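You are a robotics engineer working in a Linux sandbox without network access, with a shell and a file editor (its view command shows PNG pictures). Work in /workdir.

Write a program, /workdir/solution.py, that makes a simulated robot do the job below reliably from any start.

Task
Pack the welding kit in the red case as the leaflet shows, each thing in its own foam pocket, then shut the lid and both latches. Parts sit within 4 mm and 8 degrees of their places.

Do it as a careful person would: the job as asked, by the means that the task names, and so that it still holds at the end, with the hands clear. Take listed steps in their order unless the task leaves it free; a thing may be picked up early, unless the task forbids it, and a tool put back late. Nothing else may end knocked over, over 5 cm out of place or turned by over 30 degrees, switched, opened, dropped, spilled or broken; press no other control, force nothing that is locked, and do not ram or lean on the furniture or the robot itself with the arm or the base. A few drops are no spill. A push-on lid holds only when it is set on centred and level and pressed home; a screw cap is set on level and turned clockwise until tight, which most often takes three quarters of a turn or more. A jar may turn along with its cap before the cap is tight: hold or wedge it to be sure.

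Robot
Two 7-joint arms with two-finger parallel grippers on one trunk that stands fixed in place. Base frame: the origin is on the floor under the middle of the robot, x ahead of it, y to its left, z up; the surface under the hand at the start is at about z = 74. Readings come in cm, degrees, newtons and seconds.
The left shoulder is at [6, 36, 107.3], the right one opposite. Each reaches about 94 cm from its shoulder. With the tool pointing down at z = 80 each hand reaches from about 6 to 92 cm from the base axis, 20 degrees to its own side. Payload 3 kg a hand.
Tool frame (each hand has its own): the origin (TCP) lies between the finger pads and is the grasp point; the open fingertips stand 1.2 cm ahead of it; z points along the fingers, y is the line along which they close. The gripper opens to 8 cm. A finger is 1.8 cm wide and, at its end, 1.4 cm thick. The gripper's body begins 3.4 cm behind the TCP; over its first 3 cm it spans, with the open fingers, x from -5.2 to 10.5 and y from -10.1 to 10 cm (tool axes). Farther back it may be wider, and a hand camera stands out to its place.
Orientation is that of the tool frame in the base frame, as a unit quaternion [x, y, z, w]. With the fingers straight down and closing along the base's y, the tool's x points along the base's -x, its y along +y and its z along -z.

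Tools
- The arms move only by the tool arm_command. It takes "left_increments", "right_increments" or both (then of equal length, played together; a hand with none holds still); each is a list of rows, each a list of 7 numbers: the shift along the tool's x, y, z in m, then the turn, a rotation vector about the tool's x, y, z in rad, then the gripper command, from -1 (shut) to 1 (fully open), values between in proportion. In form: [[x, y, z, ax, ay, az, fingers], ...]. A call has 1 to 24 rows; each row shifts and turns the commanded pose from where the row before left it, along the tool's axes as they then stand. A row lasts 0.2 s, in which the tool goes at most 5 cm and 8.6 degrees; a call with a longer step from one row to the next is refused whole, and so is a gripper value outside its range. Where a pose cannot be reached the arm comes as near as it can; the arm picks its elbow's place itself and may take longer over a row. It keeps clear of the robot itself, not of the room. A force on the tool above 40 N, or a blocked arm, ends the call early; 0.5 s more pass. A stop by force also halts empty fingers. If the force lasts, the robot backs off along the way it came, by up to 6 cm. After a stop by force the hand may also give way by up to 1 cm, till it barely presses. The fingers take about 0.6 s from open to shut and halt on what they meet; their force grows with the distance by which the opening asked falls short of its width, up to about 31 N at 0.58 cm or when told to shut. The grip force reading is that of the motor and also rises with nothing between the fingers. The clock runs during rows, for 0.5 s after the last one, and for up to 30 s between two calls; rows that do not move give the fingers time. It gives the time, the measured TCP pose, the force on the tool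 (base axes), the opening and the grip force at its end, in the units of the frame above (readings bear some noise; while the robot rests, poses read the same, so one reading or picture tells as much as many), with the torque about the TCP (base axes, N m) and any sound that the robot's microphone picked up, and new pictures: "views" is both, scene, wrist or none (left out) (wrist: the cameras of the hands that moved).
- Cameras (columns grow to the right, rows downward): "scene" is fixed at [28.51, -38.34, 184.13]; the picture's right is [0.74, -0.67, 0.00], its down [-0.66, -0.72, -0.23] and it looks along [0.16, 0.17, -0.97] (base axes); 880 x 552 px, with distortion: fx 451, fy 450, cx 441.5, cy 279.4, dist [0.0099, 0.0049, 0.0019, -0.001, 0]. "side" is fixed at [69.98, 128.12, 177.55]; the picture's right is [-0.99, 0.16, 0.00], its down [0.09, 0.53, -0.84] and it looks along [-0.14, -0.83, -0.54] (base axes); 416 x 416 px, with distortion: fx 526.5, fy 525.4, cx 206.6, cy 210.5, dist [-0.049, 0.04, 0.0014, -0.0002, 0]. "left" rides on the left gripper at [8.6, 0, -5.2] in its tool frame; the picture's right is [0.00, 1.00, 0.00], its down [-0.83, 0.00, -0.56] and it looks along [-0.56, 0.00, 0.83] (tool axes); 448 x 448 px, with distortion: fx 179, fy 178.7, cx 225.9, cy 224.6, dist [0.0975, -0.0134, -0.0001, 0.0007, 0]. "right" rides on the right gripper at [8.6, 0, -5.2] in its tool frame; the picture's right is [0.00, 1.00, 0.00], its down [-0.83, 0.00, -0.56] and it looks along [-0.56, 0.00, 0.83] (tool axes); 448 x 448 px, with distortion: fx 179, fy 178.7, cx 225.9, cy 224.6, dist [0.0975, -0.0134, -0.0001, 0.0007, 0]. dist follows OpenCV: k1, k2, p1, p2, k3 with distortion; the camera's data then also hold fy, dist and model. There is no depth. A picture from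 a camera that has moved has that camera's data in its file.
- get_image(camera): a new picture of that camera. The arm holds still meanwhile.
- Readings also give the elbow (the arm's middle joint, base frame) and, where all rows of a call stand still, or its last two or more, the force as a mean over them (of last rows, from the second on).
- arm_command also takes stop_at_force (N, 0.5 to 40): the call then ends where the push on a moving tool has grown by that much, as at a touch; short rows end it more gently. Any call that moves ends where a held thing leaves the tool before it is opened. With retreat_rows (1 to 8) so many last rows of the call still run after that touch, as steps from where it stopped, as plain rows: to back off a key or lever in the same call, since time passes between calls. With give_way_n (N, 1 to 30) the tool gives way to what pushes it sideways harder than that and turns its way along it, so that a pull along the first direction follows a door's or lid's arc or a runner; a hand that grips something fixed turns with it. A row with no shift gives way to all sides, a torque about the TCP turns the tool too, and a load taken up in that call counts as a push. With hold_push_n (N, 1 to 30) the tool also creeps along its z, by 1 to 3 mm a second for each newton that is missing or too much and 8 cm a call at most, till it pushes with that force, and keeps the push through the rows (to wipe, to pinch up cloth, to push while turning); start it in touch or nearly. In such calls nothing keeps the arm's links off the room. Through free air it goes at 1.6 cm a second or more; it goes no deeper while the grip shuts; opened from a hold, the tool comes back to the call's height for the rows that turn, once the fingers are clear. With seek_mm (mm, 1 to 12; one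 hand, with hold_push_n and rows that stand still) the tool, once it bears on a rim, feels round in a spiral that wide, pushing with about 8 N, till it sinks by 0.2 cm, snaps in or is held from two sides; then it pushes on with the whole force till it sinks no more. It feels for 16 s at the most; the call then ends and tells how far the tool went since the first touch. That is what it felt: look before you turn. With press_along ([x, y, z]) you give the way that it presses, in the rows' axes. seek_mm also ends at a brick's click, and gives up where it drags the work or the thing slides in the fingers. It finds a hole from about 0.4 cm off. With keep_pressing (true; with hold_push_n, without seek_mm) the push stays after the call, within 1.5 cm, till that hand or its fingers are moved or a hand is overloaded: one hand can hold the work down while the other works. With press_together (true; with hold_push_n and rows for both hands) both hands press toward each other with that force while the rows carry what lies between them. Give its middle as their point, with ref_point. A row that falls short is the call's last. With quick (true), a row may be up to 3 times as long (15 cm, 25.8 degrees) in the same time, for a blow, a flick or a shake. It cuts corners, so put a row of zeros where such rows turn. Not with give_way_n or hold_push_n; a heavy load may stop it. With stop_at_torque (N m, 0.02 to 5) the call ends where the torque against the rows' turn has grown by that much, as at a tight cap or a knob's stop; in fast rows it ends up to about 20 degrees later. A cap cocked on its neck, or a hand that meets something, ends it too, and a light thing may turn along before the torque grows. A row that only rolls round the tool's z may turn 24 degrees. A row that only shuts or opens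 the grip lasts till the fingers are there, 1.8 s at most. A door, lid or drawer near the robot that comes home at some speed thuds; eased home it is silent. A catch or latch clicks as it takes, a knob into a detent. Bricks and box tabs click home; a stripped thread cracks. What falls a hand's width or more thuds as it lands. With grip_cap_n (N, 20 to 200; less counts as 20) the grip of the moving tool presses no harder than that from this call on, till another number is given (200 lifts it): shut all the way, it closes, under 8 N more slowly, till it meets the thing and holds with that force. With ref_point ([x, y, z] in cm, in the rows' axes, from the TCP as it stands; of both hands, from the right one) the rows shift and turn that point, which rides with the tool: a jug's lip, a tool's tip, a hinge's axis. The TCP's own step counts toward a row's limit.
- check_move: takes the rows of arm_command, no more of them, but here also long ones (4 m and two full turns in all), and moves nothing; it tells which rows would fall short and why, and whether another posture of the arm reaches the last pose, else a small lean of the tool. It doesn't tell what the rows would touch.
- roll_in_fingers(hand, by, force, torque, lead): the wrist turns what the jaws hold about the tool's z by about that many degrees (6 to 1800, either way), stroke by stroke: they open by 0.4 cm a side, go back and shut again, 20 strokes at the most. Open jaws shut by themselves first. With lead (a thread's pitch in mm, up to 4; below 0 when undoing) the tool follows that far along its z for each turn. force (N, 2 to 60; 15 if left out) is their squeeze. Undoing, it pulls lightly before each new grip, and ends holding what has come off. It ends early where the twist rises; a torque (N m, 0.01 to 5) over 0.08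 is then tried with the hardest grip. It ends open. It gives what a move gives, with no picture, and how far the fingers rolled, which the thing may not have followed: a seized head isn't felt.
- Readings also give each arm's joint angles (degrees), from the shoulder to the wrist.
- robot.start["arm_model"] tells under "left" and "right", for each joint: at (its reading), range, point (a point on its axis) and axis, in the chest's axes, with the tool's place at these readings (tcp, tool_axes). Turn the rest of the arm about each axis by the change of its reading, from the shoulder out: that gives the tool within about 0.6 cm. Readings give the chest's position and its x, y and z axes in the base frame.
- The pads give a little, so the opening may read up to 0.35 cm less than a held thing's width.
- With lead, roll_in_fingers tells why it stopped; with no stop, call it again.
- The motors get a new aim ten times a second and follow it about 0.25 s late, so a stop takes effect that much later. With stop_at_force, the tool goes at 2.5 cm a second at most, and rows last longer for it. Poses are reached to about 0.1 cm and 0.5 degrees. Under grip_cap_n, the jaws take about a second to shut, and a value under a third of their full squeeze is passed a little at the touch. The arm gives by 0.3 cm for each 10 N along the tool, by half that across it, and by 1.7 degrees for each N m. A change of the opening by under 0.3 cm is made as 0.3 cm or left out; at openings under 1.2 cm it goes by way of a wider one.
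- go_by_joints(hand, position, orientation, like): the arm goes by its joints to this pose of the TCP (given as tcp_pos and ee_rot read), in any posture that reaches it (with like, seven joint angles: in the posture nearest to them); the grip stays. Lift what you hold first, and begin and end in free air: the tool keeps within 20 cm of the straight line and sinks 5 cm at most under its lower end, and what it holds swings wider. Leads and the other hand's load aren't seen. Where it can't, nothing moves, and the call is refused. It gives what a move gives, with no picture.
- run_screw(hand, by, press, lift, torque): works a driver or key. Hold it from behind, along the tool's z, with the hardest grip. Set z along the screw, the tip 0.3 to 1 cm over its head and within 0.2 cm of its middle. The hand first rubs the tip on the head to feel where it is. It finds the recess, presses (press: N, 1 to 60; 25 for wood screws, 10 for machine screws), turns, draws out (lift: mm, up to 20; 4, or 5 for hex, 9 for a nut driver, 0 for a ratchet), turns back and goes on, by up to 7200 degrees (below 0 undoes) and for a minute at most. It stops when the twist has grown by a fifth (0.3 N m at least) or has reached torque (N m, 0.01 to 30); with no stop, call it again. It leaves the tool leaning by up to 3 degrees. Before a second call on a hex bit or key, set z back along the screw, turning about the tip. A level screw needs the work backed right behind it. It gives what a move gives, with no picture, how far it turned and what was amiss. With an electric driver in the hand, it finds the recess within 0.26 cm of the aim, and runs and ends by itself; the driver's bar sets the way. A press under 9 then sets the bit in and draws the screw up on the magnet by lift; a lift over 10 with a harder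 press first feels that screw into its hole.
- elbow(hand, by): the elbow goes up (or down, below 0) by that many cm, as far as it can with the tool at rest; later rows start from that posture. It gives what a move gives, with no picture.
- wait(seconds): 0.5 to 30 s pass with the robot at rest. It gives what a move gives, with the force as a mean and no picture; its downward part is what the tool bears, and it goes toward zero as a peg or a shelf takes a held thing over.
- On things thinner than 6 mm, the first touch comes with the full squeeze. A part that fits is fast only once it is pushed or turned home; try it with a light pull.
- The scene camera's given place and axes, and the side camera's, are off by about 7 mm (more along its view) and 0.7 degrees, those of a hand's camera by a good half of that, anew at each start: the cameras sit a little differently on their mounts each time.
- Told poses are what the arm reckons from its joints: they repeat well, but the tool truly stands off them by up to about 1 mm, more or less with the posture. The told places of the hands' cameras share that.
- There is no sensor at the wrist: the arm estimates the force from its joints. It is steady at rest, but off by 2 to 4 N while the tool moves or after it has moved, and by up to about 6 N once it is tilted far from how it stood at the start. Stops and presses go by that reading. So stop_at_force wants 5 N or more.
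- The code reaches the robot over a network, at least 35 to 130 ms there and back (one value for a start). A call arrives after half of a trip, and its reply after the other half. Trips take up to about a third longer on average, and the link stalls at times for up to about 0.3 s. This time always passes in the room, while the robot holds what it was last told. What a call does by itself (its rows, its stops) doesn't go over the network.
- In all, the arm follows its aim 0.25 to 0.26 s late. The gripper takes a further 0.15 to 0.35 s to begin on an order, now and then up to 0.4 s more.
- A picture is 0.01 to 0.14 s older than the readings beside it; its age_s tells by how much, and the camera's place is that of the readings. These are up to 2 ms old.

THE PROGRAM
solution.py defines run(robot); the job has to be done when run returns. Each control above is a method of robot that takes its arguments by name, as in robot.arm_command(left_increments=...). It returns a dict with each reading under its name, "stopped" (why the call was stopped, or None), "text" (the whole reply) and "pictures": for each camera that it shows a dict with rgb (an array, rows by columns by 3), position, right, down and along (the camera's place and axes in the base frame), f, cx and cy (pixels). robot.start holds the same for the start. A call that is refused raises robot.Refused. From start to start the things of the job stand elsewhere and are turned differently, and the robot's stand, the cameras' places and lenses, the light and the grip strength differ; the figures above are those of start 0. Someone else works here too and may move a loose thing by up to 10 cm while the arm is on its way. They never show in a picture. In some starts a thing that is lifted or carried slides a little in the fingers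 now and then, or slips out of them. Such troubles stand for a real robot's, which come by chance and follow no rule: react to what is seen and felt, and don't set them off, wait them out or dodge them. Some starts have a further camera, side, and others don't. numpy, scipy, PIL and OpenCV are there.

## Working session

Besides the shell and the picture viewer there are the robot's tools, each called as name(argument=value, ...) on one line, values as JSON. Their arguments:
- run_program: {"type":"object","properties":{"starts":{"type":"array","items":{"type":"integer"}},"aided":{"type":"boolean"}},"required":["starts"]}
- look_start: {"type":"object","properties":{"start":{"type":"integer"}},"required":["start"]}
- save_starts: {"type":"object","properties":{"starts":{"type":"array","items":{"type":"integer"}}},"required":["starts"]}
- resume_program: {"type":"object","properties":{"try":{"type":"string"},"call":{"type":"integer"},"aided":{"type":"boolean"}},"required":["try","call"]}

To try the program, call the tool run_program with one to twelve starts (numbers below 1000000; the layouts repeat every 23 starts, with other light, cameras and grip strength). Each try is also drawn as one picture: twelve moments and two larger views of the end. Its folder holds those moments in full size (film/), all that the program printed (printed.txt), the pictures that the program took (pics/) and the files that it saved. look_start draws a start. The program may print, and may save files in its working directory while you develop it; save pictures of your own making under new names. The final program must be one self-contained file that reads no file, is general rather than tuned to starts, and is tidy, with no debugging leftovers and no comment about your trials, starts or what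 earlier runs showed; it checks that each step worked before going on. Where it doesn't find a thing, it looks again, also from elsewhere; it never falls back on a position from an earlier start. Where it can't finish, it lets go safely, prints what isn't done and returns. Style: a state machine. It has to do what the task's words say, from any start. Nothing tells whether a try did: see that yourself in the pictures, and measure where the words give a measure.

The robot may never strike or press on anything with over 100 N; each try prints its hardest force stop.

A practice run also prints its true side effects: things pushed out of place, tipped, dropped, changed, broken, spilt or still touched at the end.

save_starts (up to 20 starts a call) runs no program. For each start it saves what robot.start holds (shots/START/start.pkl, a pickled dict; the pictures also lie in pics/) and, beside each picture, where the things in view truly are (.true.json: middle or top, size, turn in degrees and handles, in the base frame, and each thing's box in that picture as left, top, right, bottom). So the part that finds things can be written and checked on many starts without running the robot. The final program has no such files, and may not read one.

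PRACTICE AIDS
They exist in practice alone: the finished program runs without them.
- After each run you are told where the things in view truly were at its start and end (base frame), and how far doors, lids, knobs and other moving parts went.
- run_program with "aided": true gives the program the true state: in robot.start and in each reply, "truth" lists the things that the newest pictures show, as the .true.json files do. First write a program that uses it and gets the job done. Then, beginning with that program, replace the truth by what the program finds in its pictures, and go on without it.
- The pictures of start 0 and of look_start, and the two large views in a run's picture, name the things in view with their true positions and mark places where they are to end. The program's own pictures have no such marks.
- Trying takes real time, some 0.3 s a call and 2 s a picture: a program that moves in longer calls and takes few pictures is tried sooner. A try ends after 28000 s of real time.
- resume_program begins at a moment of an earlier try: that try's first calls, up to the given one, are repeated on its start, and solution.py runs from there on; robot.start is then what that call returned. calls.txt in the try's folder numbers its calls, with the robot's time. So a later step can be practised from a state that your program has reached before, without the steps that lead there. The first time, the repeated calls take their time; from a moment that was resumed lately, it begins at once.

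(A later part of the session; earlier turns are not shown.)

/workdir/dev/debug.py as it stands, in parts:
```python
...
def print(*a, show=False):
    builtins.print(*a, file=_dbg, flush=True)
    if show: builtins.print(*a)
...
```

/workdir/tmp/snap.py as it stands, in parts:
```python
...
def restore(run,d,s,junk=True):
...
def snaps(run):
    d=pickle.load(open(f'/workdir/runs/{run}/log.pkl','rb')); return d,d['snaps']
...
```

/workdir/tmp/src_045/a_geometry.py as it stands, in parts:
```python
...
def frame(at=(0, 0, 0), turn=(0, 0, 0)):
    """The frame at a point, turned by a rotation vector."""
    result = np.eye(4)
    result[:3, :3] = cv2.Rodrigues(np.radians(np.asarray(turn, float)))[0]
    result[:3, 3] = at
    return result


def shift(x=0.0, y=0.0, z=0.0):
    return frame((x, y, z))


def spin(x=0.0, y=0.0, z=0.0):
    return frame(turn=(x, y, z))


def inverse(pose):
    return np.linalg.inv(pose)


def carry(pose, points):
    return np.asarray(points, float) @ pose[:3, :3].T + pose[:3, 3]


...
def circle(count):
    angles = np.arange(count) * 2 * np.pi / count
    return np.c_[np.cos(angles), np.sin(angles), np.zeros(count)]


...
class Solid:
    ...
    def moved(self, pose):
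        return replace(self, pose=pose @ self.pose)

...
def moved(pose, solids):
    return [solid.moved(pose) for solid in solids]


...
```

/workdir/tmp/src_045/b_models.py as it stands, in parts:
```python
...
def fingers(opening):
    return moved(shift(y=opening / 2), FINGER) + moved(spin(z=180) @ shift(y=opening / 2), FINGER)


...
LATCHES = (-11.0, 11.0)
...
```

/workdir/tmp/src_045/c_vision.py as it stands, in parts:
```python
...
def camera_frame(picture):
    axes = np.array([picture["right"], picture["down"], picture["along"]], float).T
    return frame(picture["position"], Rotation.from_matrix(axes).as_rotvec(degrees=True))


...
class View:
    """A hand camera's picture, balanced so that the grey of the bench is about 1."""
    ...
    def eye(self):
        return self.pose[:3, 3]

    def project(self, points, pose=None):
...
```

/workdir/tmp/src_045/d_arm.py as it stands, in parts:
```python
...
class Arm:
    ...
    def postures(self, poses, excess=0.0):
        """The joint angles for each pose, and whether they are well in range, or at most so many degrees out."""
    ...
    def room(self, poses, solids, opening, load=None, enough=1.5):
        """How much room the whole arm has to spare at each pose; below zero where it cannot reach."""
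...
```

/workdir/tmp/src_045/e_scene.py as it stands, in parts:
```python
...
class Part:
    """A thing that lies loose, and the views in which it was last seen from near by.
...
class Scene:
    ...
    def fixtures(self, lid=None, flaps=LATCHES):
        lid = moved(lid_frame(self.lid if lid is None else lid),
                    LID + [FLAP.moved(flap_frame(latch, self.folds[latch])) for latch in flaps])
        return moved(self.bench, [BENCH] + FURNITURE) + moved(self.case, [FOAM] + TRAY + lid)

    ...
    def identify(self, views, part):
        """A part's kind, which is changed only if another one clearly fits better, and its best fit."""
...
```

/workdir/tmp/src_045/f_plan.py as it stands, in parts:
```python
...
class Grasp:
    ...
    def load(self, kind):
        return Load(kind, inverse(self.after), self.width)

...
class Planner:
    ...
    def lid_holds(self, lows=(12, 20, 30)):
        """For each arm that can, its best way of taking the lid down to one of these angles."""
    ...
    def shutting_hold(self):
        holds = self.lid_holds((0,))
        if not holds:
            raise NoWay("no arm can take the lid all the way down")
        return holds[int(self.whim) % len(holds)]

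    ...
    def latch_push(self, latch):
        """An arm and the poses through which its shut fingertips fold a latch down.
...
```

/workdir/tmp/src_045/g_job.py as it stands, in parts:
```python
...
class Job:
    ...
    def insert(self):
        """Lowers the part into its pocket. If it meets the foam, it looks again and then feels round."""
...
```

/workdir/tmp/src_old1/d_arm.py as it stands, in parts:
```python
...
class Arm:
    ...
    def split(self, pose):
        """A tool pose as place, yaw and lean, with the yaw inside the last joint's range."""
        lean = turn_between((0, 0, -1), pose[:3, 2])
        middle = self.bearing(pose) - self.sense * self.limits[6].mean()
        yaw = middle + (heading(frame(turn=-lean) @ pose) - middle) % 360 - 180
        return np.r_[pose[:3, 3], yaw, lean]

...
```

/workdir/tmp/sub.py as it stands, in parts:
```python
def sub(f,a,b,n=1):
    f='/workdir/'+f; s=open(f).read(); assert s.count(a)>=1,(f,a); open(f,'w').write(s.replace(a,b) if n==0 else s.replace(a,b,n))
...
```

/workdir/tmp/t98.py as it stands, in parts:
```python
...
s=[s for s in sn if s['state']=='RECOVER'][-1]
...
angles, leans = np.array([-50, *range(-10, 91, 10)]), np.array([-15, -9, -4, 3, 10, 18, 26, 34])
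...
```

View /workdir/tmp/m.png

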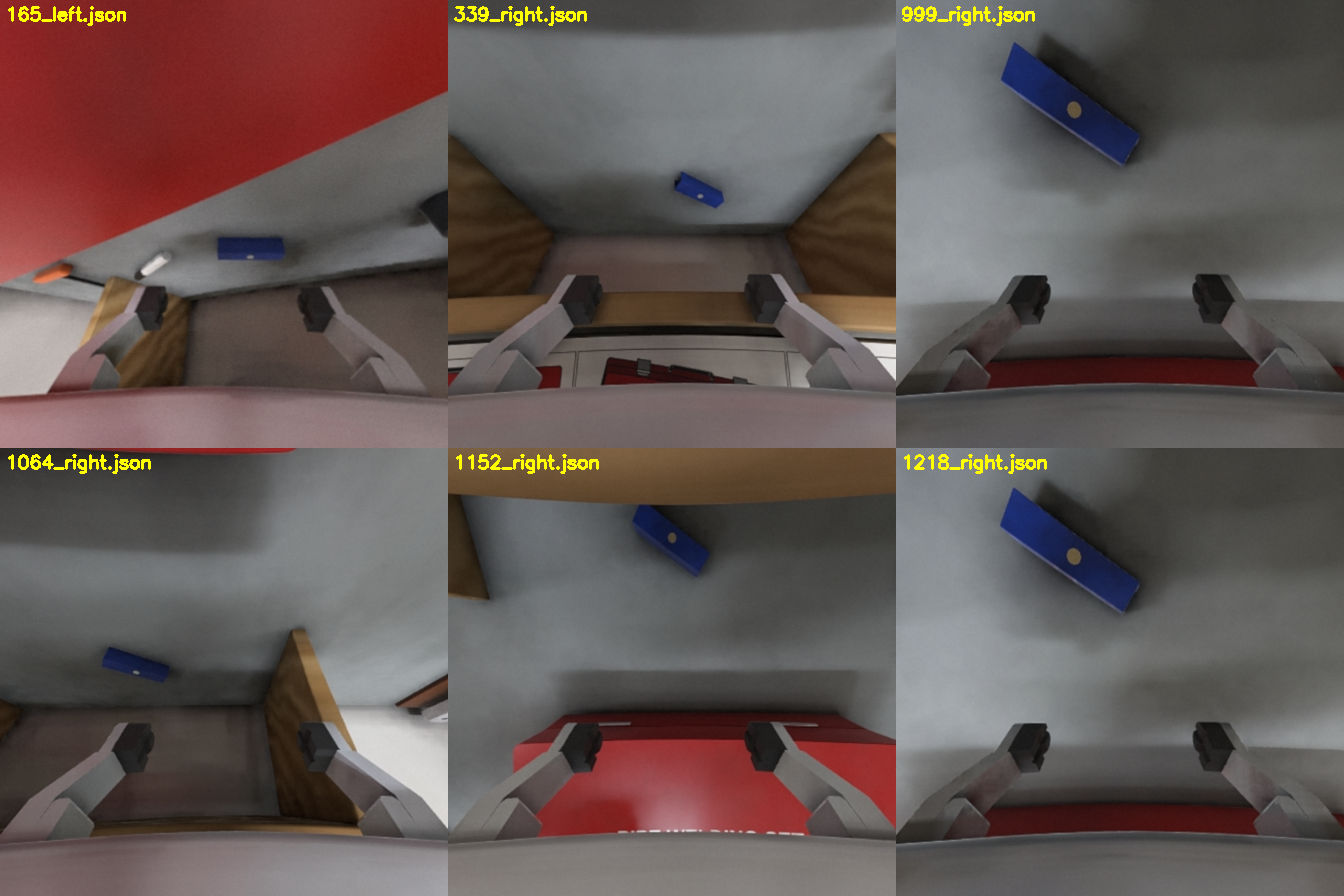

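```bash
cd /workdir; grep -n "def lid_holds" -A75 src/f_plan.py; grep -n "def shutting_hold" -A45 src/g_job.py
```

```text
568:    def lid_holds(self, lows=(12, 20, 30)):
569-        """For each arm that can, its best way of taking the lid down to one of these angles."""
570-        scene, holds = self.scene, []
571-        for arm in self.arms:
572-            choices = itertools.product(lows, LATCHES, (0, -15, 15, 30), (-10, -25, -40, -55))
573-            others = scene.things() + self.other(arm).solids(self.other(arm).parking)
574-            for low, latch, *tilts in sorted(choices, key=lambda c: (
575-                    2 * c[0] - 1.5 * c[1] * np.sign(arm.shoulder[1]) + 0.4 * abs(c[2]) + 0.2 * abs(c[3]))):
576-                hold = LidHold(arm, latch, tuple(tilts), low)
577-                stages = hold.swing(LID_OPEN, low, 0, 25) + hold.swing(low, LID_OPEN, 0, 25)[1:]
578-                poses = [hold.pose(scene.case, *stage) for stage in stages]
579-                around = [poses[end] @ shift(z=-4) for end in (0, -1)] + (hold.unfolding(scene.case) if low else [])
580-                if arm.postures(poses + around)[1].all() and all(
581-                        arm.room(pose, scene.fixtures(angle, []) + others, 5)[0] > 0.3
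582-                        for pose, (angle, _) in zip(poses, stages)):
583-                    holds.append(hold)
584-                    break
585-        return holds
586-
587-    def shutting_hold(self):
588-        holds = self.lid_holds((0,))
589-        if not holds:
590-            raise NoWay("no arm can take the lid all the way down")
591-        return holds[int(self.whim) % len(holds)]
592-
593-    def touch(self, pocket):
594-        """An arm, a pose and an opening with which the fingertips rest on top of a packed part, if there are any."""
595-        kind, seat = pocket.kind, level(self.scene.case, FOAM_TOP) @ self.scene.packed[pocket]
596-        grip = kind.grips[0]
597-        top, opening = kind.tops[0] if kind.tops else (0, 0, kind.height), max(0.0, grip.width - 2)
598-        poses = np.array([seat @ frame(top, (0, 0, yaw)) @ tilted_tool(tilt, 0.05)[0]
599-                          for tilt in TILTS[:9] for yaw in grip.yaws])
600-        ways = []
601-        for arm in self.arms:
602-            solids = self.obstacles(arm, None, pocket)
603-            good = np.all([arm.room(shift(z=up) @ poses, solids, opening) > 0.05 for up in (0, 4)], axis=0)
604-            ways += [(slant(pose) + 0.1 * apart(pose, arm.aim)[0], arm, pose) for pose in poses[good]]
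605-        return (*min(ways, key=lambda way: way[0])[1:], opening) if ways else None
606-
607-    def latch_push(self, latch):
608-        """An arm and the poses through which its shut fingertips fold a latch down.
609-
610-        The fingers lean back as they must. Near its shoulder an arm also leans them aside and bends its elbow fully.
611-        """
612-        corners = np.array([(x, y, FINGERTIP) for x in (-0.9, 0.9) for y in (-1.4, 1.4)])
613-        angles, leans = np.array([-50, *range(-10, 91, 10)]), np.array([-15, -9, -4, 3, 10, 18, 26, 34])
614-
615-        def pose(angle, hand):
616-            tips = carry(hand, corners)
617-            lead = tips @ (1, 0, -1)
618-            point = np.add((-12.9, latch, 3.1), carry(spin(y=-angle), (-2.8, 0, 0.15)))
619-            return self.scene.case @ shift(*(point - tips[lead > lead.max() - 0.1].mean(0))) @ hand
620-
621-        for aside, excess in ((0, 0), (14, 0), (21, 0), (27, 0), (27, 2.5), (27, 4), (21, 6)):
622-            ways = []
623-            for arm, yaw, side in itertools.product(self.arms, (0, 180, -15, 15, 165, 195), {aside, -aside}):
624-                hand = tool((0, 0, 0), yaw, (side, 0, 0))
625-                poses = np.array([pose(angle, spin(y=lean) @ hand) for angle in angles for lean in leans])
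626-                solids = self.scene.fixtures(0, []) + self.other(arm).solids(self.other(arm).parking)
627-                postures, good = arm.postures(poses, excess * (np.arange(len(poses)) >= len(leans))[:, None])
628-                good = (good & (arm.room_in(postures, solids, 0) > 0.05)).reshape(-1, len(leans))
629-                good &= leans < 87 - angles[:, None]
630-                chosen = good.argmax(1) + len(leans) * np.arange(len(angles))
631-                if good.any(1).all() and np.abs(np.diff(postures[chosen], axis=0)).max() < 45:
632-                    cost = leans[good.argmax(1)].max() + abs((yaw + 90) % 180 - 90) + 0.01 * yaw + 9 * self.jitter(1)[0]
633-                    ways.append((cost, arm, list(poses[chosen])))
634-            if ways:
635-                return min(ways, key=lambda way: way[0])[1:]
636-        raise NoWay("no arm reaches the latch")
```

```bash
cd /workdir; cat tmp/t149.py; cat final.sh; cat runs/045_start289/printed.txt | tail -30
```

```text
from snap import *
d,ss=snaps('044_start273'); s=ss[3]
for dx,dy,yaw in ((.2,-.3,1.5),(-1,-1,3),(.5,-1,5)):
    sc,arms,pl=restore('044_start273',d,s); sc.loose=[p for p in sc.loose if p.kind is S.BLOCK]; sc.lid=S.LID_OPEN
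    sc.case=S.shift(dx,dy)@sc.bench@S.spin(z=yaw); out=[]
    for arm,latch in ((arms[1],11.),(arms[1],-11.),(arms[0],-11.),(arms[0],11.)):
      others=sc.things()+pl.other(arm).solids(pl.other(arm).parking)
      for t0 in (0,-7,7,-15,15,22,30):
        for t1 in (-10,-18,-25,-32,-40):
            h=S.LidHold(arm,latch,(t0,t1),0); st=h.swing(105,0,0,25)+h.swing(0,105,0,25)[1:]; P=[h.pose(sc.case,*x) for x in st]
            ar=[P[e]@S.shift(z=-4) for e in (0,-1)]; q,ok=arm.postures(P+ar)
            if ok.all():
                r=[arm.room(p,sc.fixtures(a,[])+others,5)[0] for p,(a,_) in zip(P,st)]; out.append(f"{arm.side[0]}{latch:.0f}({t0},{t1}):{min(r):.1f}@{np.argmin(r)}")
            elif (t0,t1)==(0,-25): out.append(f"[{arm.side[0]}{latch:.0f} bad{np.flatnonzero(~ok)} {q[np.flatnonzero(~ok)[0]].round()}]")
    print(dx,dy,yaw,' '.join(out),flush=True)
#!/bin/bash
cd /workdir && cat src/[a-g]_*.py | grep -v '^ *note(' > solution.py
CALIBRATE: the left camera's pictures do not agree
PICK: the medium nose die has slipped out of the fingers
Not done: pack the stand foot, pack the key, shut the lid, close a latch, close a latch
```

```bash
cd /workdir; grep -n "lid_holds\|shutting_hold" src/*.py; grep -n "def swing_lid" -A50 src/g_job.py; grep -n "def postures" -A22 src/d_arm.py; grep -n "    def room" -A22 src/d_arm.py
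```

```text
src/f_plan.py:462:        others = [other for other in self.lid_holds() if not hold or other.arm is not hold.arm]
src/f_plan.py:568:    def lid_holds(self, lows=(12, 20, 30)):
src/f_plan.py:587:    def shutting_hold(self):
src/f_plan.py:588:        holds = self.lid_holds((0,))
src/g_job.py:144:            self.take_lid(self.planner.shutting_hold())
src/g_job.py:513:        hold, scene = self.planner.shutting_hold(), self.scene
121:    def swing_lid(self, angle):
122-        hold, scene = self.hold, self.scene
123-        stages = hold.swing(scene.lid, angle, scene.folds[hold.latch])
124-        poses = [hold.pose(scene.case, *stage) for stage in stages]
125-        hold.arm.travel(*poses, step=1.5)
126-        scene.lid, scene.folds[hold.latch] = stages[nearest(poses, hold.arm.pose)]
127-        hold.arm.check_arrival()
128-        if not hold.firm:
129-            raise Setback("the latch is not between the fingers")
130-
131-    def leave_lid(self):
132-        """Lets go of the latch. On the open lid, its flap is then stood up again."""
133-        hold, scene, self.hold = self.hold, self.scene, None
134-        hold.arm.grip(5.5)
135-        hold.arm.move(hold.arm.aim @ shift(z=-5))
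136-        if scene.lid == LID_OPEN:
137-            hold.arm.grip(0)
138-            hold.arm.move(*hold.unfolding(scene.case), step=0.7, stop_at_force=12)
139-            scene.folds[hold.latch] = hold.UPRIGHT
140-
141-    def set_lid(self, hold):
142-        """Has the lid held low in the given way, or stand open."""
143-        if not self.hold and self.scene.lid < LID_OPEN:
144-            self.take_lid(self.planner.shutting_hold())
145-        if self.hold and self.hold != hold:
146-            self.park(self.planner.other(self.hold.arm))
147-            self.swing_lid(LID_OPEN - 1)
148-            self.scene.lid = LID_OPEN
149-            self.leave_lid()
150-        if hold and not self.hold:
151-            self.take_lid(hold)
152-            self.swing_lid(hold.low)
153-
154-    def look_round(self, arms, target, stations):
155-        """Looks at a point from as many of these stations (distance, yaw, obliqueness) as can be taken."""
156-        views = []
157-        for far, yaw, oblique in stations:
158-            with suppress(NoWay, self.robot.Refused):
159-                views.append(self.look_at(arms, target, far, facing=tool((0, 0, 0), yaw), oblique=oblique))
160-        return views
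161-
162-    def lose(self, part):
163-        """Forgets a part that is not as it was thought to be, so that it is traced."""
164-        self.scene.forget(part)
165-        self.lost = part
166-        return State.CHOOSE
167-
168-    def hover(self):
169-        self.plan.arm.grip(self.plan.opening)
170-        self.go(self.plan.arm, self.plan.grasp.way(self.plan.part.pose)[2])
171-
89:    def postures(self, poses, excess=0.0):
90-        """The joint angles for each pose, and whether they are well in range, or at most so many degrees out."""
91-        poses = np.array(poses)
92-        wrists = poses[:, :3, 3] - 21 * poses[:, :3, 2] - self.shoulder
93-        yaw = np.degrees(np.arctan2(-poses[:, 0, 1] - poses[:, 1, 0], poses[:, 1, 1] - poses[:, 0, 0]))
94-        middle, angles = self.limits[6].mean(), np.tile([0.0, 0, 0, 125, 0, 55, 0], (len(poses), 1))
95-        angles[:, 0] = self.sense * bearing(wrists.T)
96-        angles[:, 6] = self.sense * (bearing(wrists.T) - yaw)
97-        for pull in np.geomspace(0.3, 3e-4, 14):
98-            reached, slopes = self.slopes(angles)
99-            twist = Rotation.from_matrix(poses[:, :3, :3] @ reached[:, :3, :3].transpose(0, 2, 1)).as_rotvec()
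100-            miss = np.c_[(poses - reached)[:, :3, 3] / 30, twist]
101-            change = np.linalg.solve(slopes @ slopes.transpose(0, 2, 1) + pull * np.diag(self.CENTRING + 0.02),
102-                                     slopes @ miss[..., None] - pull * (self.CENTRING * np.radians(angles))[..., None])
103-            angles += np.degrees(np.clip(change[..., 0], -0.5, 0.5))
104-        angles[:, 6] = middle + (angles[:, 6] - middle + 180) % 360 - 180
105-        return angles, self.in_range(angles, excess) & (np.abs(miss).max(1) < 0.002)
106-
107-    def in_range(self, angles, excess=0.0):
108-        return ((angles >= self.limits[:, 0] - excess) & (angles <= self.limits[:, 1] + excess)).all(1)
109-
110-    def links(self, angles):
111-        """Balls that cover the links: their middles for each row of joint angles, and their radii."""
138:    def room_in(self, angles, solids, opening, load=None, enough=1.5):
139-        """How much room the whole arm has to spare in each posture."""
140-        return np.minimum(self.link_room(angles, solids),
141-                          self.hand_room(self.side, self.chain(angles)[2], solids + [self.column], opening, load, enough))
142-
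143:    def room(self, poses, solids, opening, load=None, enough=1.5):
144-        """How much room the whole arm has to spare at each pose; below zero where it cannot reach."""
145-        poses = np.reshape(poses, (-1, 4, 4))
146-        spare = self.hand_room(self.side, poses, solids + [self.column], opening, load, enough)
147-        free = spare > -0.3
148-        if free.any():
149-            angles, reachable = self.postures(poses[free])
150-            spare[free] = np.where(reachable, np.minimum(spare[free], self.link_room(angles, solids)), -1)
151-        return spare
152-
153-    def solids(self, pose=None):
154-        """The arm as an obstacle, where it is or with its tool at a pose."""
155-        angles = self.angles[None] if pose is None else self.postures([pose])[0]
156-        (middles,), radii = self.links(angles)
157-        balls = [*zip(middles, radii), *((self.shoulder + aside * self.chain(angles)[1][0, 1], 7.7) for aside in (-6, 6))]
158-        hand = BODIES[self.side] + fingers(self.width)
159-        hand += moved(self.load.pose, self.load.kind.solids) if self.load else []
160-        return (moved(self.pose if pose is None else pose, hand) + [self.column]
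161-                + [disc(radius + 1, -radius, radius).moved(frame(middle)) for middle, radius in balls])
162-
163-    # Moves
164-
165-    def command(self, rows, **options):
```

```bash
cd /workdir; grep -n "^class Job" src/g_job.py; grep -n "    def " src/g_job.py | head -80; grep -n "def choose" -A110 src/g_job.py
```

```text
26:class Job:
35:    def __init__(self, robot):
47:    def run(self):
60:    def pocket(self):
65:    def go(self, arm, goal):
73:    def park(self, arm):
78:    def free_arms(self):
81:    def look_at(self, arms, target, far, **wishes):
88:    def scan(self, points, far=21, **wishes):
96:    def scan_behind_lid(self, kinds, far=20, oblique=15):
102:    def update_case(self, view, solids=()):
106:    def take_lid(self, hold):
121:    def swing_lid(self, angle):
131:    def leave_lid(self):
141:    def set_lid(self, hold):
154:    def look_round(self, arms, target, stations):
162:    def lose(self, part):
168:    def hover(self):
172:    def near_views(self):
185:    def approach(self):
203:    def fit_load(self, arm, view, doubt, reaches=(5, 3, 2, 1.5), about_pads=False):
211:    def has_slid(self, arm, view):
226:    def sits_well(self, pocket, views, bar=0.7):
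235:    def find_case(self):
252:    def calibrate(self):
269:    def survey(self):
279:    def choose(self):
304:    def search(self):
322:    def trace(self):
347:    def inspect(self):
364:    def pull(self):
377:    def pick(self):
399:    def set_down(self):
422:    def insert(self):
431:        def over(height, aside=(0, 0, 0)):
456:    def check(self):
467:    def accept(self):
475:    def press(self):
500:    def review(self):
512:    def shut(self):
526:    def latch(self):
542:    def recover(self):
567:    def finish(self):
279:    def choose(self):
280-        """Plans how to get a part for the leaflet's next pocket, if need be by first moving a neighbour away."""
281-        scene, planner = self.scene, self.planner
282-        if self.lost:
283-            return State.TRACE
284-        if not scene.empty_pockets():
285-            return State.REVIEW
286-        kind = self.pocket.kind
287-        parts = sorted((part for part in scene.loose if part.kind is kind), key=lambda part: (
288-            not part.views, not part.staged, scene.behind_lid(part)))
289-        first = [part for part in scene.loose if part.fallen] + [part for part in parts if not part.fallen]
290-        plans = itertools.chain((planner.pick(part, self.pocket, self.hold) for part in first),
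291-                                (planner.clear_up(part, self.hold) for part in parts if not scene.missing(kind)))
292-        self.plan = self.hold and planner.fetch(self.hold) or next(filter(None, plans), None)
293-        if self.plan:
294-            self.set_lid(self.plan.hold)
295-            if not self.plan.part.views:
296-                return State.INSPECT
297-            return State.PICK if self.plan.pull is None else State.PULL
298-        if scene.missing(kind):
299-            return State.SEARCH
300-        scene.loose.remove(parts[0])
301-        self.lost = parts[0]
302-        raise Setback(f"the {kind.name} cannot be reached")
303-
304-    def search(self):
305-        """Looks for the next part behind the lid and all over the bench. If it was seen before, it may have fallen over."""
306-        scene, kind, turn = self.scene, self.pocket.kind, self.visits[State.SEARCH]
307-        seen = [part for part in scene.mistakes if part.kind is kind]
308-        if turn % 3 == 0:
309-            scene.mistakes.clear()
310-        if turn % 2 == 0 and kind in DIES:
311-            scene.loose = [part for part in scene.loose if part.kind not in DIES or part.staged]
312-        if self.hold:
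313-            self.scan_behind_lid([kind], 16, 10 * (turn % 4))
314-        if scene.missing(kind):
315-            self.set_lid(None)
316-            self.scan(self.BENCH_POINTS + self.planner.chance.uniform(-4, 4, 2), 18, oblique=10 * (turn % 3))
317-            self.scan_behind_lid([kind], 16, 10 * (turn % 4))
318-        if scene.missing(kind) and seen:
319-            self.lost = replace(seen[-turn % len(seen)], staged=True)
320-        return State.CHOOSE
321-
322-    def trace(self):
323-        """Looks all round the place where a part went missing. It may have been moved, or lie in any way."""
324-        scene, kind, place = self.scene, self.lost.kind, self.lost.middle * (1, 1, 0) + (0, 0, BENCH_HEIGHT + 3)
325-        stations = (22, 0, 0), (17, 0, 34), (17, 90, 30), (17, 180, 30), (17, -90, 30)
326-        views = self.look_round(self.free_arms(), place, stations)
327-        handled = self.lost.staged or self.lost.fallen
328-        if kind is WELDER or not handled:
329-            scene.detect(views)
330-        best, best_views = Fit(self.lost.pose), views
331-        for guess in scene.suspects(views, kind, place) if handled and len(views) > 1 and scene.missing(kind) > 0 else ():
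332-            middle, far = carry(guess.pose, kind.middle), 10 + 0.8 * kind.radius
333-            near = views[1:] + self.look_round([views[-1].arm], middle, ((far, -40, 10), (far, 50, 30), (far, 170, 30)))
334-            fits = scene.find_tumbled(near, kind, middle, 1.5) + [scene.fit_tumbled(near, kind, guess.pose)]
335-            found = max(fits, key=Fit.merit)
336-            note(self, "guess", guess, frame(place), kind)
337-            note(self, "traced", found, frame(place), kind)
338-            if found.merit() > best.merit():
339-                best, best_views = found, near
340-            if best.agreement > 0.5 and best.count > 200:
341-                break
342-        if best.agreement > 0.44 and best.count > 100:
343-            scene.take_in(Part(kind, scene.settle(best_views, kind, best.pose), best_views))
344-        self.lost = None
345-        return State.CHOOSE
346-
347-    def inspect(self):
348-        """Looks at the chosen part from near by, to see that it is there and is what it seemed."""
349-        part = self.plan.part
350-        if part.fallen:
351-            return self.lose(part)
352-        for views in self.near_views():
353-            kind, found = self.scene.identify(views, part)
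354-            note(self, "inspect", found, part.pose, kind)
355-            if found.agreement > 0.6 and kind is part.kind and not part.elusive:
356-                break
357-        if found.agreement < 0.45:
358-            return self.lose(part)
359-        same = kind is part.kind and apart(found.pose, part.pose)[0] < 0.3
360-        part.elusive &= same
361-        self.scene.confirm(part, kind, found.pose, views)
362-        return State.PICK if same and self.plan.direct else State.CHOOSE
363-
364-    def pull(self):
365-        """Draws a part out of a tight place by pressing on it."""
366-        arm, part = self.plan.arm, self.plan.part
367-        if not self.approach():
368-            return State.INSPECT
369-        at, lifted, hover = self.plan.grasp.way(part.pose)
370-        arm.move(hover, lifted, step=0.5, stop_at_force=8)
371-        arm.move(at, step=0.1)
372-        arm.travel(shift(*self.plan.pull) @ at, step=0.3, stop_at_force=15)
373-        part.pose = shift(*(arm.pose - at)[:2, 3]) @ part.pose
374-        arm.move(*self.plan.grasp.way(part.pose)[1:], step=0.5)
375-        return State.CHOOSE
376-
377-    def pick(self):
378-        arm, part, grasp = self.plan.arm, self.plan.part, self.plan.grasp
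379-        if not self.approach():
380-            return State.INSPECT
381-        at, lifted, hover = grasp.way(part.pose)
382-        if not arm.travel(hover, lifted, at, step=0.5, stop_at_force=8) or apart(arm.pose, at)[0] > 0.3:
383-            arm.check_arrival()
384-        in_tool = inverse(arm.pose) @ at @ inverse(grasp.after)
385-        arm.grip(0, gently=grasp.span > grasp.width + 0.3)
386-        if not grasp.width - 0.45 < arm.width < grasp.span + 0.25:
387-            closed = arm.width
388-            arm.grip(self.plan.opening)
389-            arm.move(lifted, hover, step=1)
```

```bash
cd /workdir; cat > tmp/e151.py <<'EOF'
import sys; sys.path.insert(0,'tmp')
from sub import sub
sub('src/f_plan.py','''    def lid_holds(self, lows=(12, 20, 30)):
        """For each arm that can, its best way of taking the lid down to one of these angles."""
        scene, holds = self.scene, []
        for arm in self.arms:
            choices = itertools.product(lows, LATCHES, (0, -15, 15, 30), (-10, -25, -40, -55))''','''    def lid_holds(self, lows=(12, 20, 30), spare=0.3, excess=0.0, leans=(0, -15, 15, 30)):
        """For each arm that can, its best way of taking the lid down to one of these angles."""
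        scene, holds = self.scene, []
        for arm in self.arms:
            choices = itertools.product(lows, LATCHES, leans, (-10, -25, -40, -55))''')
sub('src/f_plan.py','''                if arm.postures(poses + around)[1].all() and all(
                        arm.room(pose, scene.fixtures(angle, []) + others, 5)[0] > 0.3
                        for pose, (angle, _) in zip(poses, stages)):''','''                if arm.postures(poses + around, excess)[1].all() and all(
                        arm.room(pose, scene.fixtures(angle, []) + others, 5, excess=excess)[0] > spare
                        for pose, (angle, _) in zip(poses, stages)):''')
sub('src/f_plan.py','''        holds = self.lid_holds((0,))
        if not holds:
''','''        """A way of taking the lid all the way down. Near the robot, it makes do with less room and a fully bent elbow."""
        tight = (self.lid_holds((0,), spare, excess, (0, -7, 7, -15, 15, 22, 30))
                 for spare, excess in ((0.1, 0), (0.1, 2.5), (-0.2, 4), (-0.2, 6)))
        holds = self.lid_holds((0,)) or next(filter(None, tight), None)
        if not holds:
''')
sub('src/d_arm.py','''    def room(self, poses, solids, opening, load=None, enough=1.5):''','''    def room(self, poses, solids, opening, load=None, enough=1.5, excess=0.0):''')
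sub('src/d_arm.py','''            angles, reachable = self.postures(poses[free])
''','''            angles, reachable = self.postures(poses[free], excess)
''')
EOF
python tmp/e151.py; ./build.sh; cat > tmp/t152.py <<'EOF'
from snap import *
import time
d,ss=snaps('044_start273'); s=ss[3]
for dx,dy,yaw in ((0,0,0),(.2,-.3,1.5),(-1,-1,3),(.5,-1,5)):
    sc,arms,pl=restore('044_start273',d,s); sc.loose=[p for p in sc.loose if p.kind is S.BLOCK]; sc.lid=S.LID_OPEN
    sc.case=S.shift(dx,dy)@sc.bench@S.spin(z=yaw); t=time.time()
    try:
        h=pl.shutting_hold(); print(dx,dy,yaw,h.arm.side,h.latch,h.tilts if hasattr(h,'tilts') else h,time.time()-t,flush=True)
    except Exception as e: print(dx,dy,yaw,repr(e),time.time()-t)
    sc.lid=0
    for l in S.LATCHES:
        try: print('  latch',l,pl.latch_push(l)[0].side)
        except Exception as e: print('  latch',l,repr(e))
EOF
cd tmp; timeout 80 python t152.py
```

```text
0 0 0 left 11.0 (0, -25) 0.4537699222564697
  latch -11.0 right
  latch 11.0 left
0.2 -0.3 1.5 left 11.0 (0, -25) 1.3748724460601807
  latch -11.0 right
  latch 11.0 left
-1 -1 3 right -11.0 (15, -10) 6.827361345291138
  latch -11.0 right
  latch 11.0 left
0.5 -1 5 right -11.0 (15, -10) 6.288599491119385
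  latch -11.0 right
  latch 11.0 left
```

```bash
cd /workdir; wc -l runs/045_start289/calls.txt; sed -n '1130,1225p' runs/045_start289/calls.txt | cut -c1-110; sed -n 44,59p src/g_job.py; sed -n 172,202p src/g_job.py; grep -n "def identify" -A32 src/e_scene.py;  grep -n "def confirm" -A16 src/e_scene.py
```

```text
1173 runs/045_start289/calls.txt
1130 2554.8 s arm_command
1131 2579.7 s arm_command
1132 2582.4 s go_by_joints
1133 2583.4 s go_by_joints
1134 2585.0 s go_by_joints
1135 2587.3 s go_by_joints
1136 2588.3 s go_by_joints
1137 2589.1 s arm_command
1138 2591.0 s arm_command
1139 2593.2 s arm_command
1140 2596.6 s arm_command
1141 2598.7 s arm_command
1142 2603.6 s go_by_joints
1143 2605.8 s go_by_joints
1144 2608.0 s arm_command
1145 2608.8 s arm_command
1146 2610.0 s go_by_joints
1147 2610.8 s arm_command
1148 2614.1 s go_by_joints
1149 2615.0 s go_by_joints
1150 2616.0 s go_by_joints
1151 2621.1 s go_by_joints
1152 2622.3 s go_by_joints
1153 2623.1 s arm_command
1154 2624.1 s go_by_joints
1155 2624.9 s arm_command
1156 2625.8 s go_by_joints
1157 2626.6 s arm_command
1158 2627.6 s go_by_joints
1159 2628.4 s arm_command
1160 2629.3 s go_by_joints
1161 2630.1 s arm_command
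1162 2635.5 s go_by_joints
1163 2637.3 s go_by_joints
1164 2642.7 s arm_command
1165 2646.1 s arm_command
1166 2648.9 s arm_command
1167 2650.1 s arm_command
1168 2652.1 s arm_command
1169 2658.6 s arm_command
1170 2661.9 s arm_command
1171 2664.2 s go_by_joints
1172 2665.7 s go_by_joints
1173 2667.3 s go_by_joints
        self.visits = Counter()
        self.most_packed = 0

    def run(self):
        state = State.FIND_CASE
        while state is not State.FINISH and self.visits[state] < self.PATIENCE.get(state, 30):
            note(self, state)
            self.visits[state] += 1
            try:
                state = getattr(self, state.name.lower())()
            except (Setback, self.robot.Refused) as setback:
                print(f"{state.name}: {setback}")
                state = State.RECOVER
        self.finish()

    @property
    def near_views(self):
        """More and more views of the chosen part: from above, aslant, or else from where the fingers hover."""
        arm, part, views = self.plan.arm, self.plan.part, []
        for oblique in (0, 30):
            with suppress(NoWay):
                views.append(self.look_at([arm], carry(part.pose, (*part.kind.grips[0].at[:2], part.kind.height / 2)),
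                                          10 + 0.8 * part.kind.radius, facing=part.pose @ self.plan.grasp.before,
                                          oblique=oblique))
                yield views
        if not views:
            self.hover()
            yield [arm.look()]

    def approach(self):
        """Brings the fingers over the chosen part and fits it once more. Tells whether it is still there."""
        arm, part = self.plan.arm, self.plan.part
        self.hover()
        views, part.views = [view for view in part.views if view.arm is arm], ()
        if part.fallen or part.elusive:
            part.elusive = False
            return True
        views.append(arm.look())
        found = self.scene.fit_part(views, part, (4, 2.5, 1.5, 1.5))
        note(self, "hover", found, part.pose, part.kind)
        last = self.scene.fit_part(views[-1:], Part(part.kind, found.pose), (1.5,), part)
        note(self, "last", last, found.pose, part.kind)
        part.elusive = last.count > 15 and last.agreement < 0.35 or apart(found.pose, part.pose)[0] > 0.6
        if not part.elusive:
            part.pose = found.pose
        return not part.elusive

134:    def identify(self, views, part):
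135-        """A part's kind, which is changed only if another one clearly fits better, and its best fit."""
136-        poses = [part.pose @ spin(z=turn) for turn in ((0, 90, 180, 270) if part.kind is TAPE else (0,))]
137-        if part.kind is MARKER:
138-            other_way, cap = part.pose @ shift(y=-3.2) @ spin(z=180), np.linspace((0, 2.3, 1.2), (0, 4.5, 1.2), 6)
139-            solids = self.fixtures()[1:] + self.things(part)
140-            if views[-1].light(carry(other_way, cap), solids) < 0.8 * views[-1].light(carry(part.pose, cap), solids):
141-                poses = [other_way]
142-        fits = []
143-        for search, reaches in ((0.8, (6, 4, 2.5, 1.5)), (0, (2, 1.5)), (2, (3, 2, 1.5))):
144-            if not any(found.agreement > 0.68 for _, found in fits):
145-                fits += [(kind, self.fit_part(views, Part(kind, pose), reaches, part, search))
146-                         for kind in (DIES if part.kind in DIES else [part.kind]) for pose in poses]
147-        kind, found = max(fits, key=lambda item: item[1].agreement + 0.05 * (item[0] is part.kind))
148-        return kind if found.agreement > 0.6 else part.kind, found
149-
150-    def fit_part(self, views, part, reaches, without=None, search=0.0):
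151-        """Fits a part that stands on the bench, after a search that far round its supposed place."""
152-        kind, pose = part.kind, part.pose
153-        doubt = (0.5, 0.5, 0.05 if len(views) > 1 else 0.01, 0.05, 0.05, 8 if kind.repeat else 0.01)
154-        views = [view for view in views if np.linalg.norm(view.eye - pose[:3, 3]) < 30 + kind.radius]
155-        solids = self.fixtures()[1:] + self.things(without or part)
156-        if search:
157-            pose, score = max((slide(views, kind.edges, spun, search, solids)
158-                               for spun in [turned(pose, (0, 0, yaw)) for yaw in ((0, -7, 7) if kind.repeat else (0,))]),
159-                              key=lambda result: result[1])
160-            if score < 0.12:
161-                return Fit(pose)
162-        return fit(views, kind.edges, pose, doubt, (12, 9, *reaches) if kind is WELDER else reaches, solids)
163-
164-    def supports(self):
165-        """What a part may have fallen on. The foam is left low, as a part may have sunk into a pocket."""
166-        fixtures = [solid for solid in self.fixtures() if solid.colour != "foam"]
89:    def confirm(self, part, kind, pose, views):
90-        """Takes over what a near look has shown. Another part that was taken for this one is forgotten."""
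91-        part.kind, part.pose, part.views = kind, pose, views
92-        if self.missing(kind) < 0:
93-            others = [other for other in self.loose if other.kind is kind and other is not part]
94-            self.loose.remove(others[0] if others else part)
95-
96-    def fit_case(self, views, reaches, arm=None, solids=()):
97-        """Fits the case's frame to the mouths of the empty pockets, and with it the mount of an arm's camera."""
98-        mouths = joined([pocket.edges for pocket in self.empty_pockets()])
99-        doubt = (1, 1, 0.003, 0.02, 0.02, 2) if arm else (1, 1, 0.08, 0.08, 0.08, 2)
100-        return fit(views, lambda eye: mouths, level(self.case, FOAM_TOP), doubt, reaches,
101-                   moved(self.case, TRAY) + list(solids) + self.things(), arm=arm)
102-
103-    def fit_full_case(self, views, reaches, solids=()):
104-        """Fits the case's frame to the parts that are packed."""
105-        def edges(eye):
```

```bash
cd /workdir; cat tmp/t150.py; ls runs/045_start289/pics | tail -24 | tr '\n' ' '; grep -n "class View" -A28 src/c_vision.py; grep -n "def look" -A14 src/d_arm.py; grep -n "PATIENCE =" -A3 src/g_job.py; grep -n "^FOOT" -A6 src/b_models.py; grep -n "^STAND" -A5 src/b_models.py
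```

```text
from snap import *
import time
d,ss=snaps('044_start266'); s=[s for s in ss if len(s['packed'])==15 and s['state']=='CHOOSE'][0]
sc,arms,pl=restore('044_start266',d,s); sc.loose=[p for p in sc.loose if p.kind is not S.FOOT]
p=S.Part(S.FOOT,S.frame((78.7,-25.5,74),(0,0,58))); sc.loose.append(p); print(S.carry(S.inverse(sc.bench),p.pose[:3,3]),flush=True); t=time.time()
k=pl.pick(p,sc.empty_pockets()[0]); print(k and (k.arm.side,k.pull),time.time()-t)
952_right.json 952_right.png 957_right.json 957_right.png 959_right.json 959_right.png 961_right.json 961_right.png 963_right.json 963_right.png 965_right.json 965_right.png 971_right.json 971_right.png 973_right.json 973_right.png 976_right.json 976_right.png 978_right.json 978_right.png 990_right.json 990_right.png 999_right.json 999_right.png 14:class View:
15-    """A hand camera's picture, balanced so that the grey of the bench is about 1."""
16-
17-    def __init__(self, picture, arm):
18-        self.arm, self.tool = arm, arm.pose
19-        self.cover = moved(arm.pose, PALM + fingers(arm.width))
20-        self.focal = np.array([picture["f"], picture.get("fy", picture["f"])], float)
21-        self.centre = np.array([picture["cx"], picture["cy"]], float)
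22-        self.lens = picture.get("dist", [0] * 5)
23-        image = np.asarray(picture["rgb"], np.float32)
24-        pixels = image[:image.shape[0] * 3 // 5:4, ::4].reshape(-1, 3)
25-        plain = pixels[(np.ptp(pixels, axis=1) < 0.3 * pixels.max(1)) & (pixels.max(1) > 50)]
26-        self.image = cv2.GaussianBlur(image / np.median(plain if len(plain) > 50 else pixels + 1, 0), (0, 0), 0.6)
27-
28-    @property
29-    def pose(self):
30-        return self.tool @ self.arm.camera @ self.arm.mount
31-
32-    @property
33-    def eye(self):
34-        return self.pose[:3, 3]
35-
36-    def project(self, points, pose=None):
37-        pose = self.pose if pose is None else pose
38-        local = (points - pose[:3, 3]) @ pose[:3, :3]
39-        x, y = np.moveaxis(np.clip(local[..., :2] / np.maximum(local[..., 2:], 1e-3), -1.6, 1.6), -1, 0)
40-        k1, k2, p1, p2, k3 = self.lens
41-        r = x * x + y * y
42-        gain = 1 + r * (k1 + r * (k2 + r * k3))
236:    def look(self):
237-        self.command([self.row()], views="wrist")
238-        return View(self.reply["pictures"][self.side], self)
33:    PATIENCE = {State.CHOOSE: 40, State.SEARCH: 6, State.TRACE: 12, State.RECOVER: 10, State.SHUT: 4, State.LATCH: 7}
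34-
35-    def __init__(self, robot):
36-        self.robot = robot
249:FOOT = Kind("stand foot", [box(-4, 4, -1, 1, 0, 2.2, "blue"), mark(0.4, 2.2, "white")],
250-            [Grip((x, 0, z), 2.0, (0, 180), SKEWS) for x in (0, -1.5, 1.5, -2.8, 2.8) for z in (0.6, 1.15, 1.6)],
251-            [(-2.02, -8.27, 90), (-8.82, -8.27, 90)], 1.0, 180,
252-            [oblong_edges(-3.085, -0.96, -12.335, -4.21), oblong_edges(-9.88, -7.755, -12.335, -4.21)],
253-            tops=tuple((x, 0, 2.2) for x in (0, -2.5, 2.5)), pulls=(0, 180, -15, 15, 165, 195),
254-            cores=[box(x - 1, x + 1, -1, 1, 0, 2.2) for x in (0, -1.5, 1.5, -3, 3)], sway=7)
255-KEY = Kind(
46:STAND = [box(26.35, 47.6, -26, 26, 16.05, 18), box(26.35, 47.6, -26, -24.2, -FOAM_HEIGHT, 18),
47-         box(26.35, 47.6, 24.2, 26, -FOAM_HEIGHT, 18)]
48-LEAFLET = [box(0, 3, -22.5, 21, 0, 31).moved(shift(26.4, 0, 18.2) @ spin(y=31)), box(35, 47.6, -22.5, 21, 18, 31)]
49-FURNITURE = STAND + LEAFLET + [box(-60, 50, -56, -45.7, -20, 100), box(47.6, 58, -50, 150, -20, 100),
50-                     box(14, 47.6, 49, 66, -FOAM_HEIGHT, 5.5), box(13, 47.6, 64, 110, -FOAM_HEIGHT, 9),
51-                     box(24, 47.6, 60, 110, 9, 45)]
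```

```bash
cd /workdir/tmp; cat > t153.py <<'EOF'
from snap import *
import json,glob,time,cv2,os
from PIL import Image
d,ss=snaps('044_start266'); s=[s for s in ss if len(s['packed'])==15 and s['state']=='CHOOSE'][0]
sc,arms,pl=restore('044_start266',d,s); sc.loose=[p for p in sc.loose if p.kind is not S.FOOT]
arm=[a for a in arms if a.side=='right'][0]; arm.mount=np.eye(4); arm.width=8
fs=sorted(glob.glob('../runs/045_start289/pics/*_right.json'),key=lambda f:int(os.path.basename(f).split('_')[0]))[-22:]
pose=S.frame((78.7,-25.5,74),(0,0,58)); ims=[]
for f in fs:
    j=json.load(open(f)); j['rgb']=np.array(Image.open(f[:-4]+'png'))[...,:3]
    cam=np.eye(4); cam[:3,:3]=np.array([j['right'],j['down'],j['along']]).T; cam[:3,3]=j['position']
    v=S.View(j,arm); v.tool=cam@S.inverse(arm.camera); v.cover=S.moved(v.tool,S.PALM+S.fingers(8))
    p=S.Part(S.FOOT,pose); k,fd=sc.identify([v],p)
    print(os.path.basename(f),np.round(v.eye,0),round(float(np.linalg.norm(v.eye-pose[:3,3]))),round(fd.agreement,2),fd.count,np.round(fd.pose[:3,3],1),flush=True)
    im=j['rgb'].copy(); pts=S.carry(fd.pose,np.array([(x,y,z) for x in(-4,4) for y in(-1,1) for z in(0,2.2)])); pr=v.project(pts); pr=pr[0] if isinstance(pr,tuple) else pr
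    for q in pr: cv2.circle(im,tuple(int(x) for x in q[:2]),2,(255,0,0),-1)
    cv2.putText(im,os.path.basename(f)[:4],(5,20),0,.7,(255,255,0),2); ims.append(cv2.resize(im,(336,336)))
Image.fromarray(np.vstack([np.hstack(ims[-12:][i:i+4]) for i in (0,4,8)])).save('m.png')
EOF
timeout 60 python t153.py
```

```text
1150_right.json [ 71. -13. 103.] 32 1.0 7 [ 79.  -25.1  74. ]
1152_right.json [ 71. -26.  98.] 25 0.96 39 [ 79.  -25.3  74. ]
1168_right.json [ 79. -26.  88.] 14 0.94 54 [ 79.1 -25.6  74. ]
1176_right.json [ 75. -28.  88.] 15 0.47 64 [ 79.  -25.5  74. ]
1178_right.json [ 75. -28.  88.] 15 0.46 64 [ 79.  -25.5  74. ]
1183_right.json [ 59. -28. 102.] 34 0.0 0 [ 77.9 -26.3  74. ]
1185_right.json [ 59. -28. 102.] 35 0.0 0 [ 77.9 -26.3  74. ]
1187_right.json [ 59. -28. 102.] 35 0.0 0 [ 77.9 -26.3  74. ]
1189_right.json [ 59. -28. 102.] 35 0.0 0 [ 77.9 -26.3  74. ]
1191_right.json [ 59. -28. 102.] 35 0.0 0 [ 77.9 -26.3  74. ]
1193_right.json [ 58. -45.  91.] 34 0.0 0 [ 77.9 -26.3  74. ]
1195_right.json [ 57. -29.  91.] 28 0.0 0 [ 77.9 -26.3  74. ]
1197_right.json [ 57. -13.  91.] 30 0.0 0 [ 77.9 -26.3  74. ]
1200_right.json [ 71. -26.  97.] 25 0.9 38 [ 79.  -25.3  74. ]
1208_right.json [ 79. -25.  88.] 14 0.95 54 [ 79.1 -25.6  74. ]
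1216_right.json [ 75. -28.  88.] 15 0.52 64 [ 79.  -25.5  74. ]
1218_right.json [ 75. -28.  88.] 15 0.51 64 [ 79.  -25.5  74. ]
1224_right.json [ 59. -28. 102.] 34 0.0 0 [ 77.9 -26.3  74. ]
1226_right.json [ 59. -28. 102.] 35 0.0 0 [ 77.9 -26.3  74. ]
1228_right.json [ 59. -28. 102.] 35 0.0 0 [ 77.9 -26.3  74. ]
1230_right.json [ 59. -28. 102.] 35 0.0 0 [ 77.9 -26.3  74. ]
1232_right.json [ 59. -28. 102.] 35 0.0 0 [ 77.9 -26.3  74. ]
```

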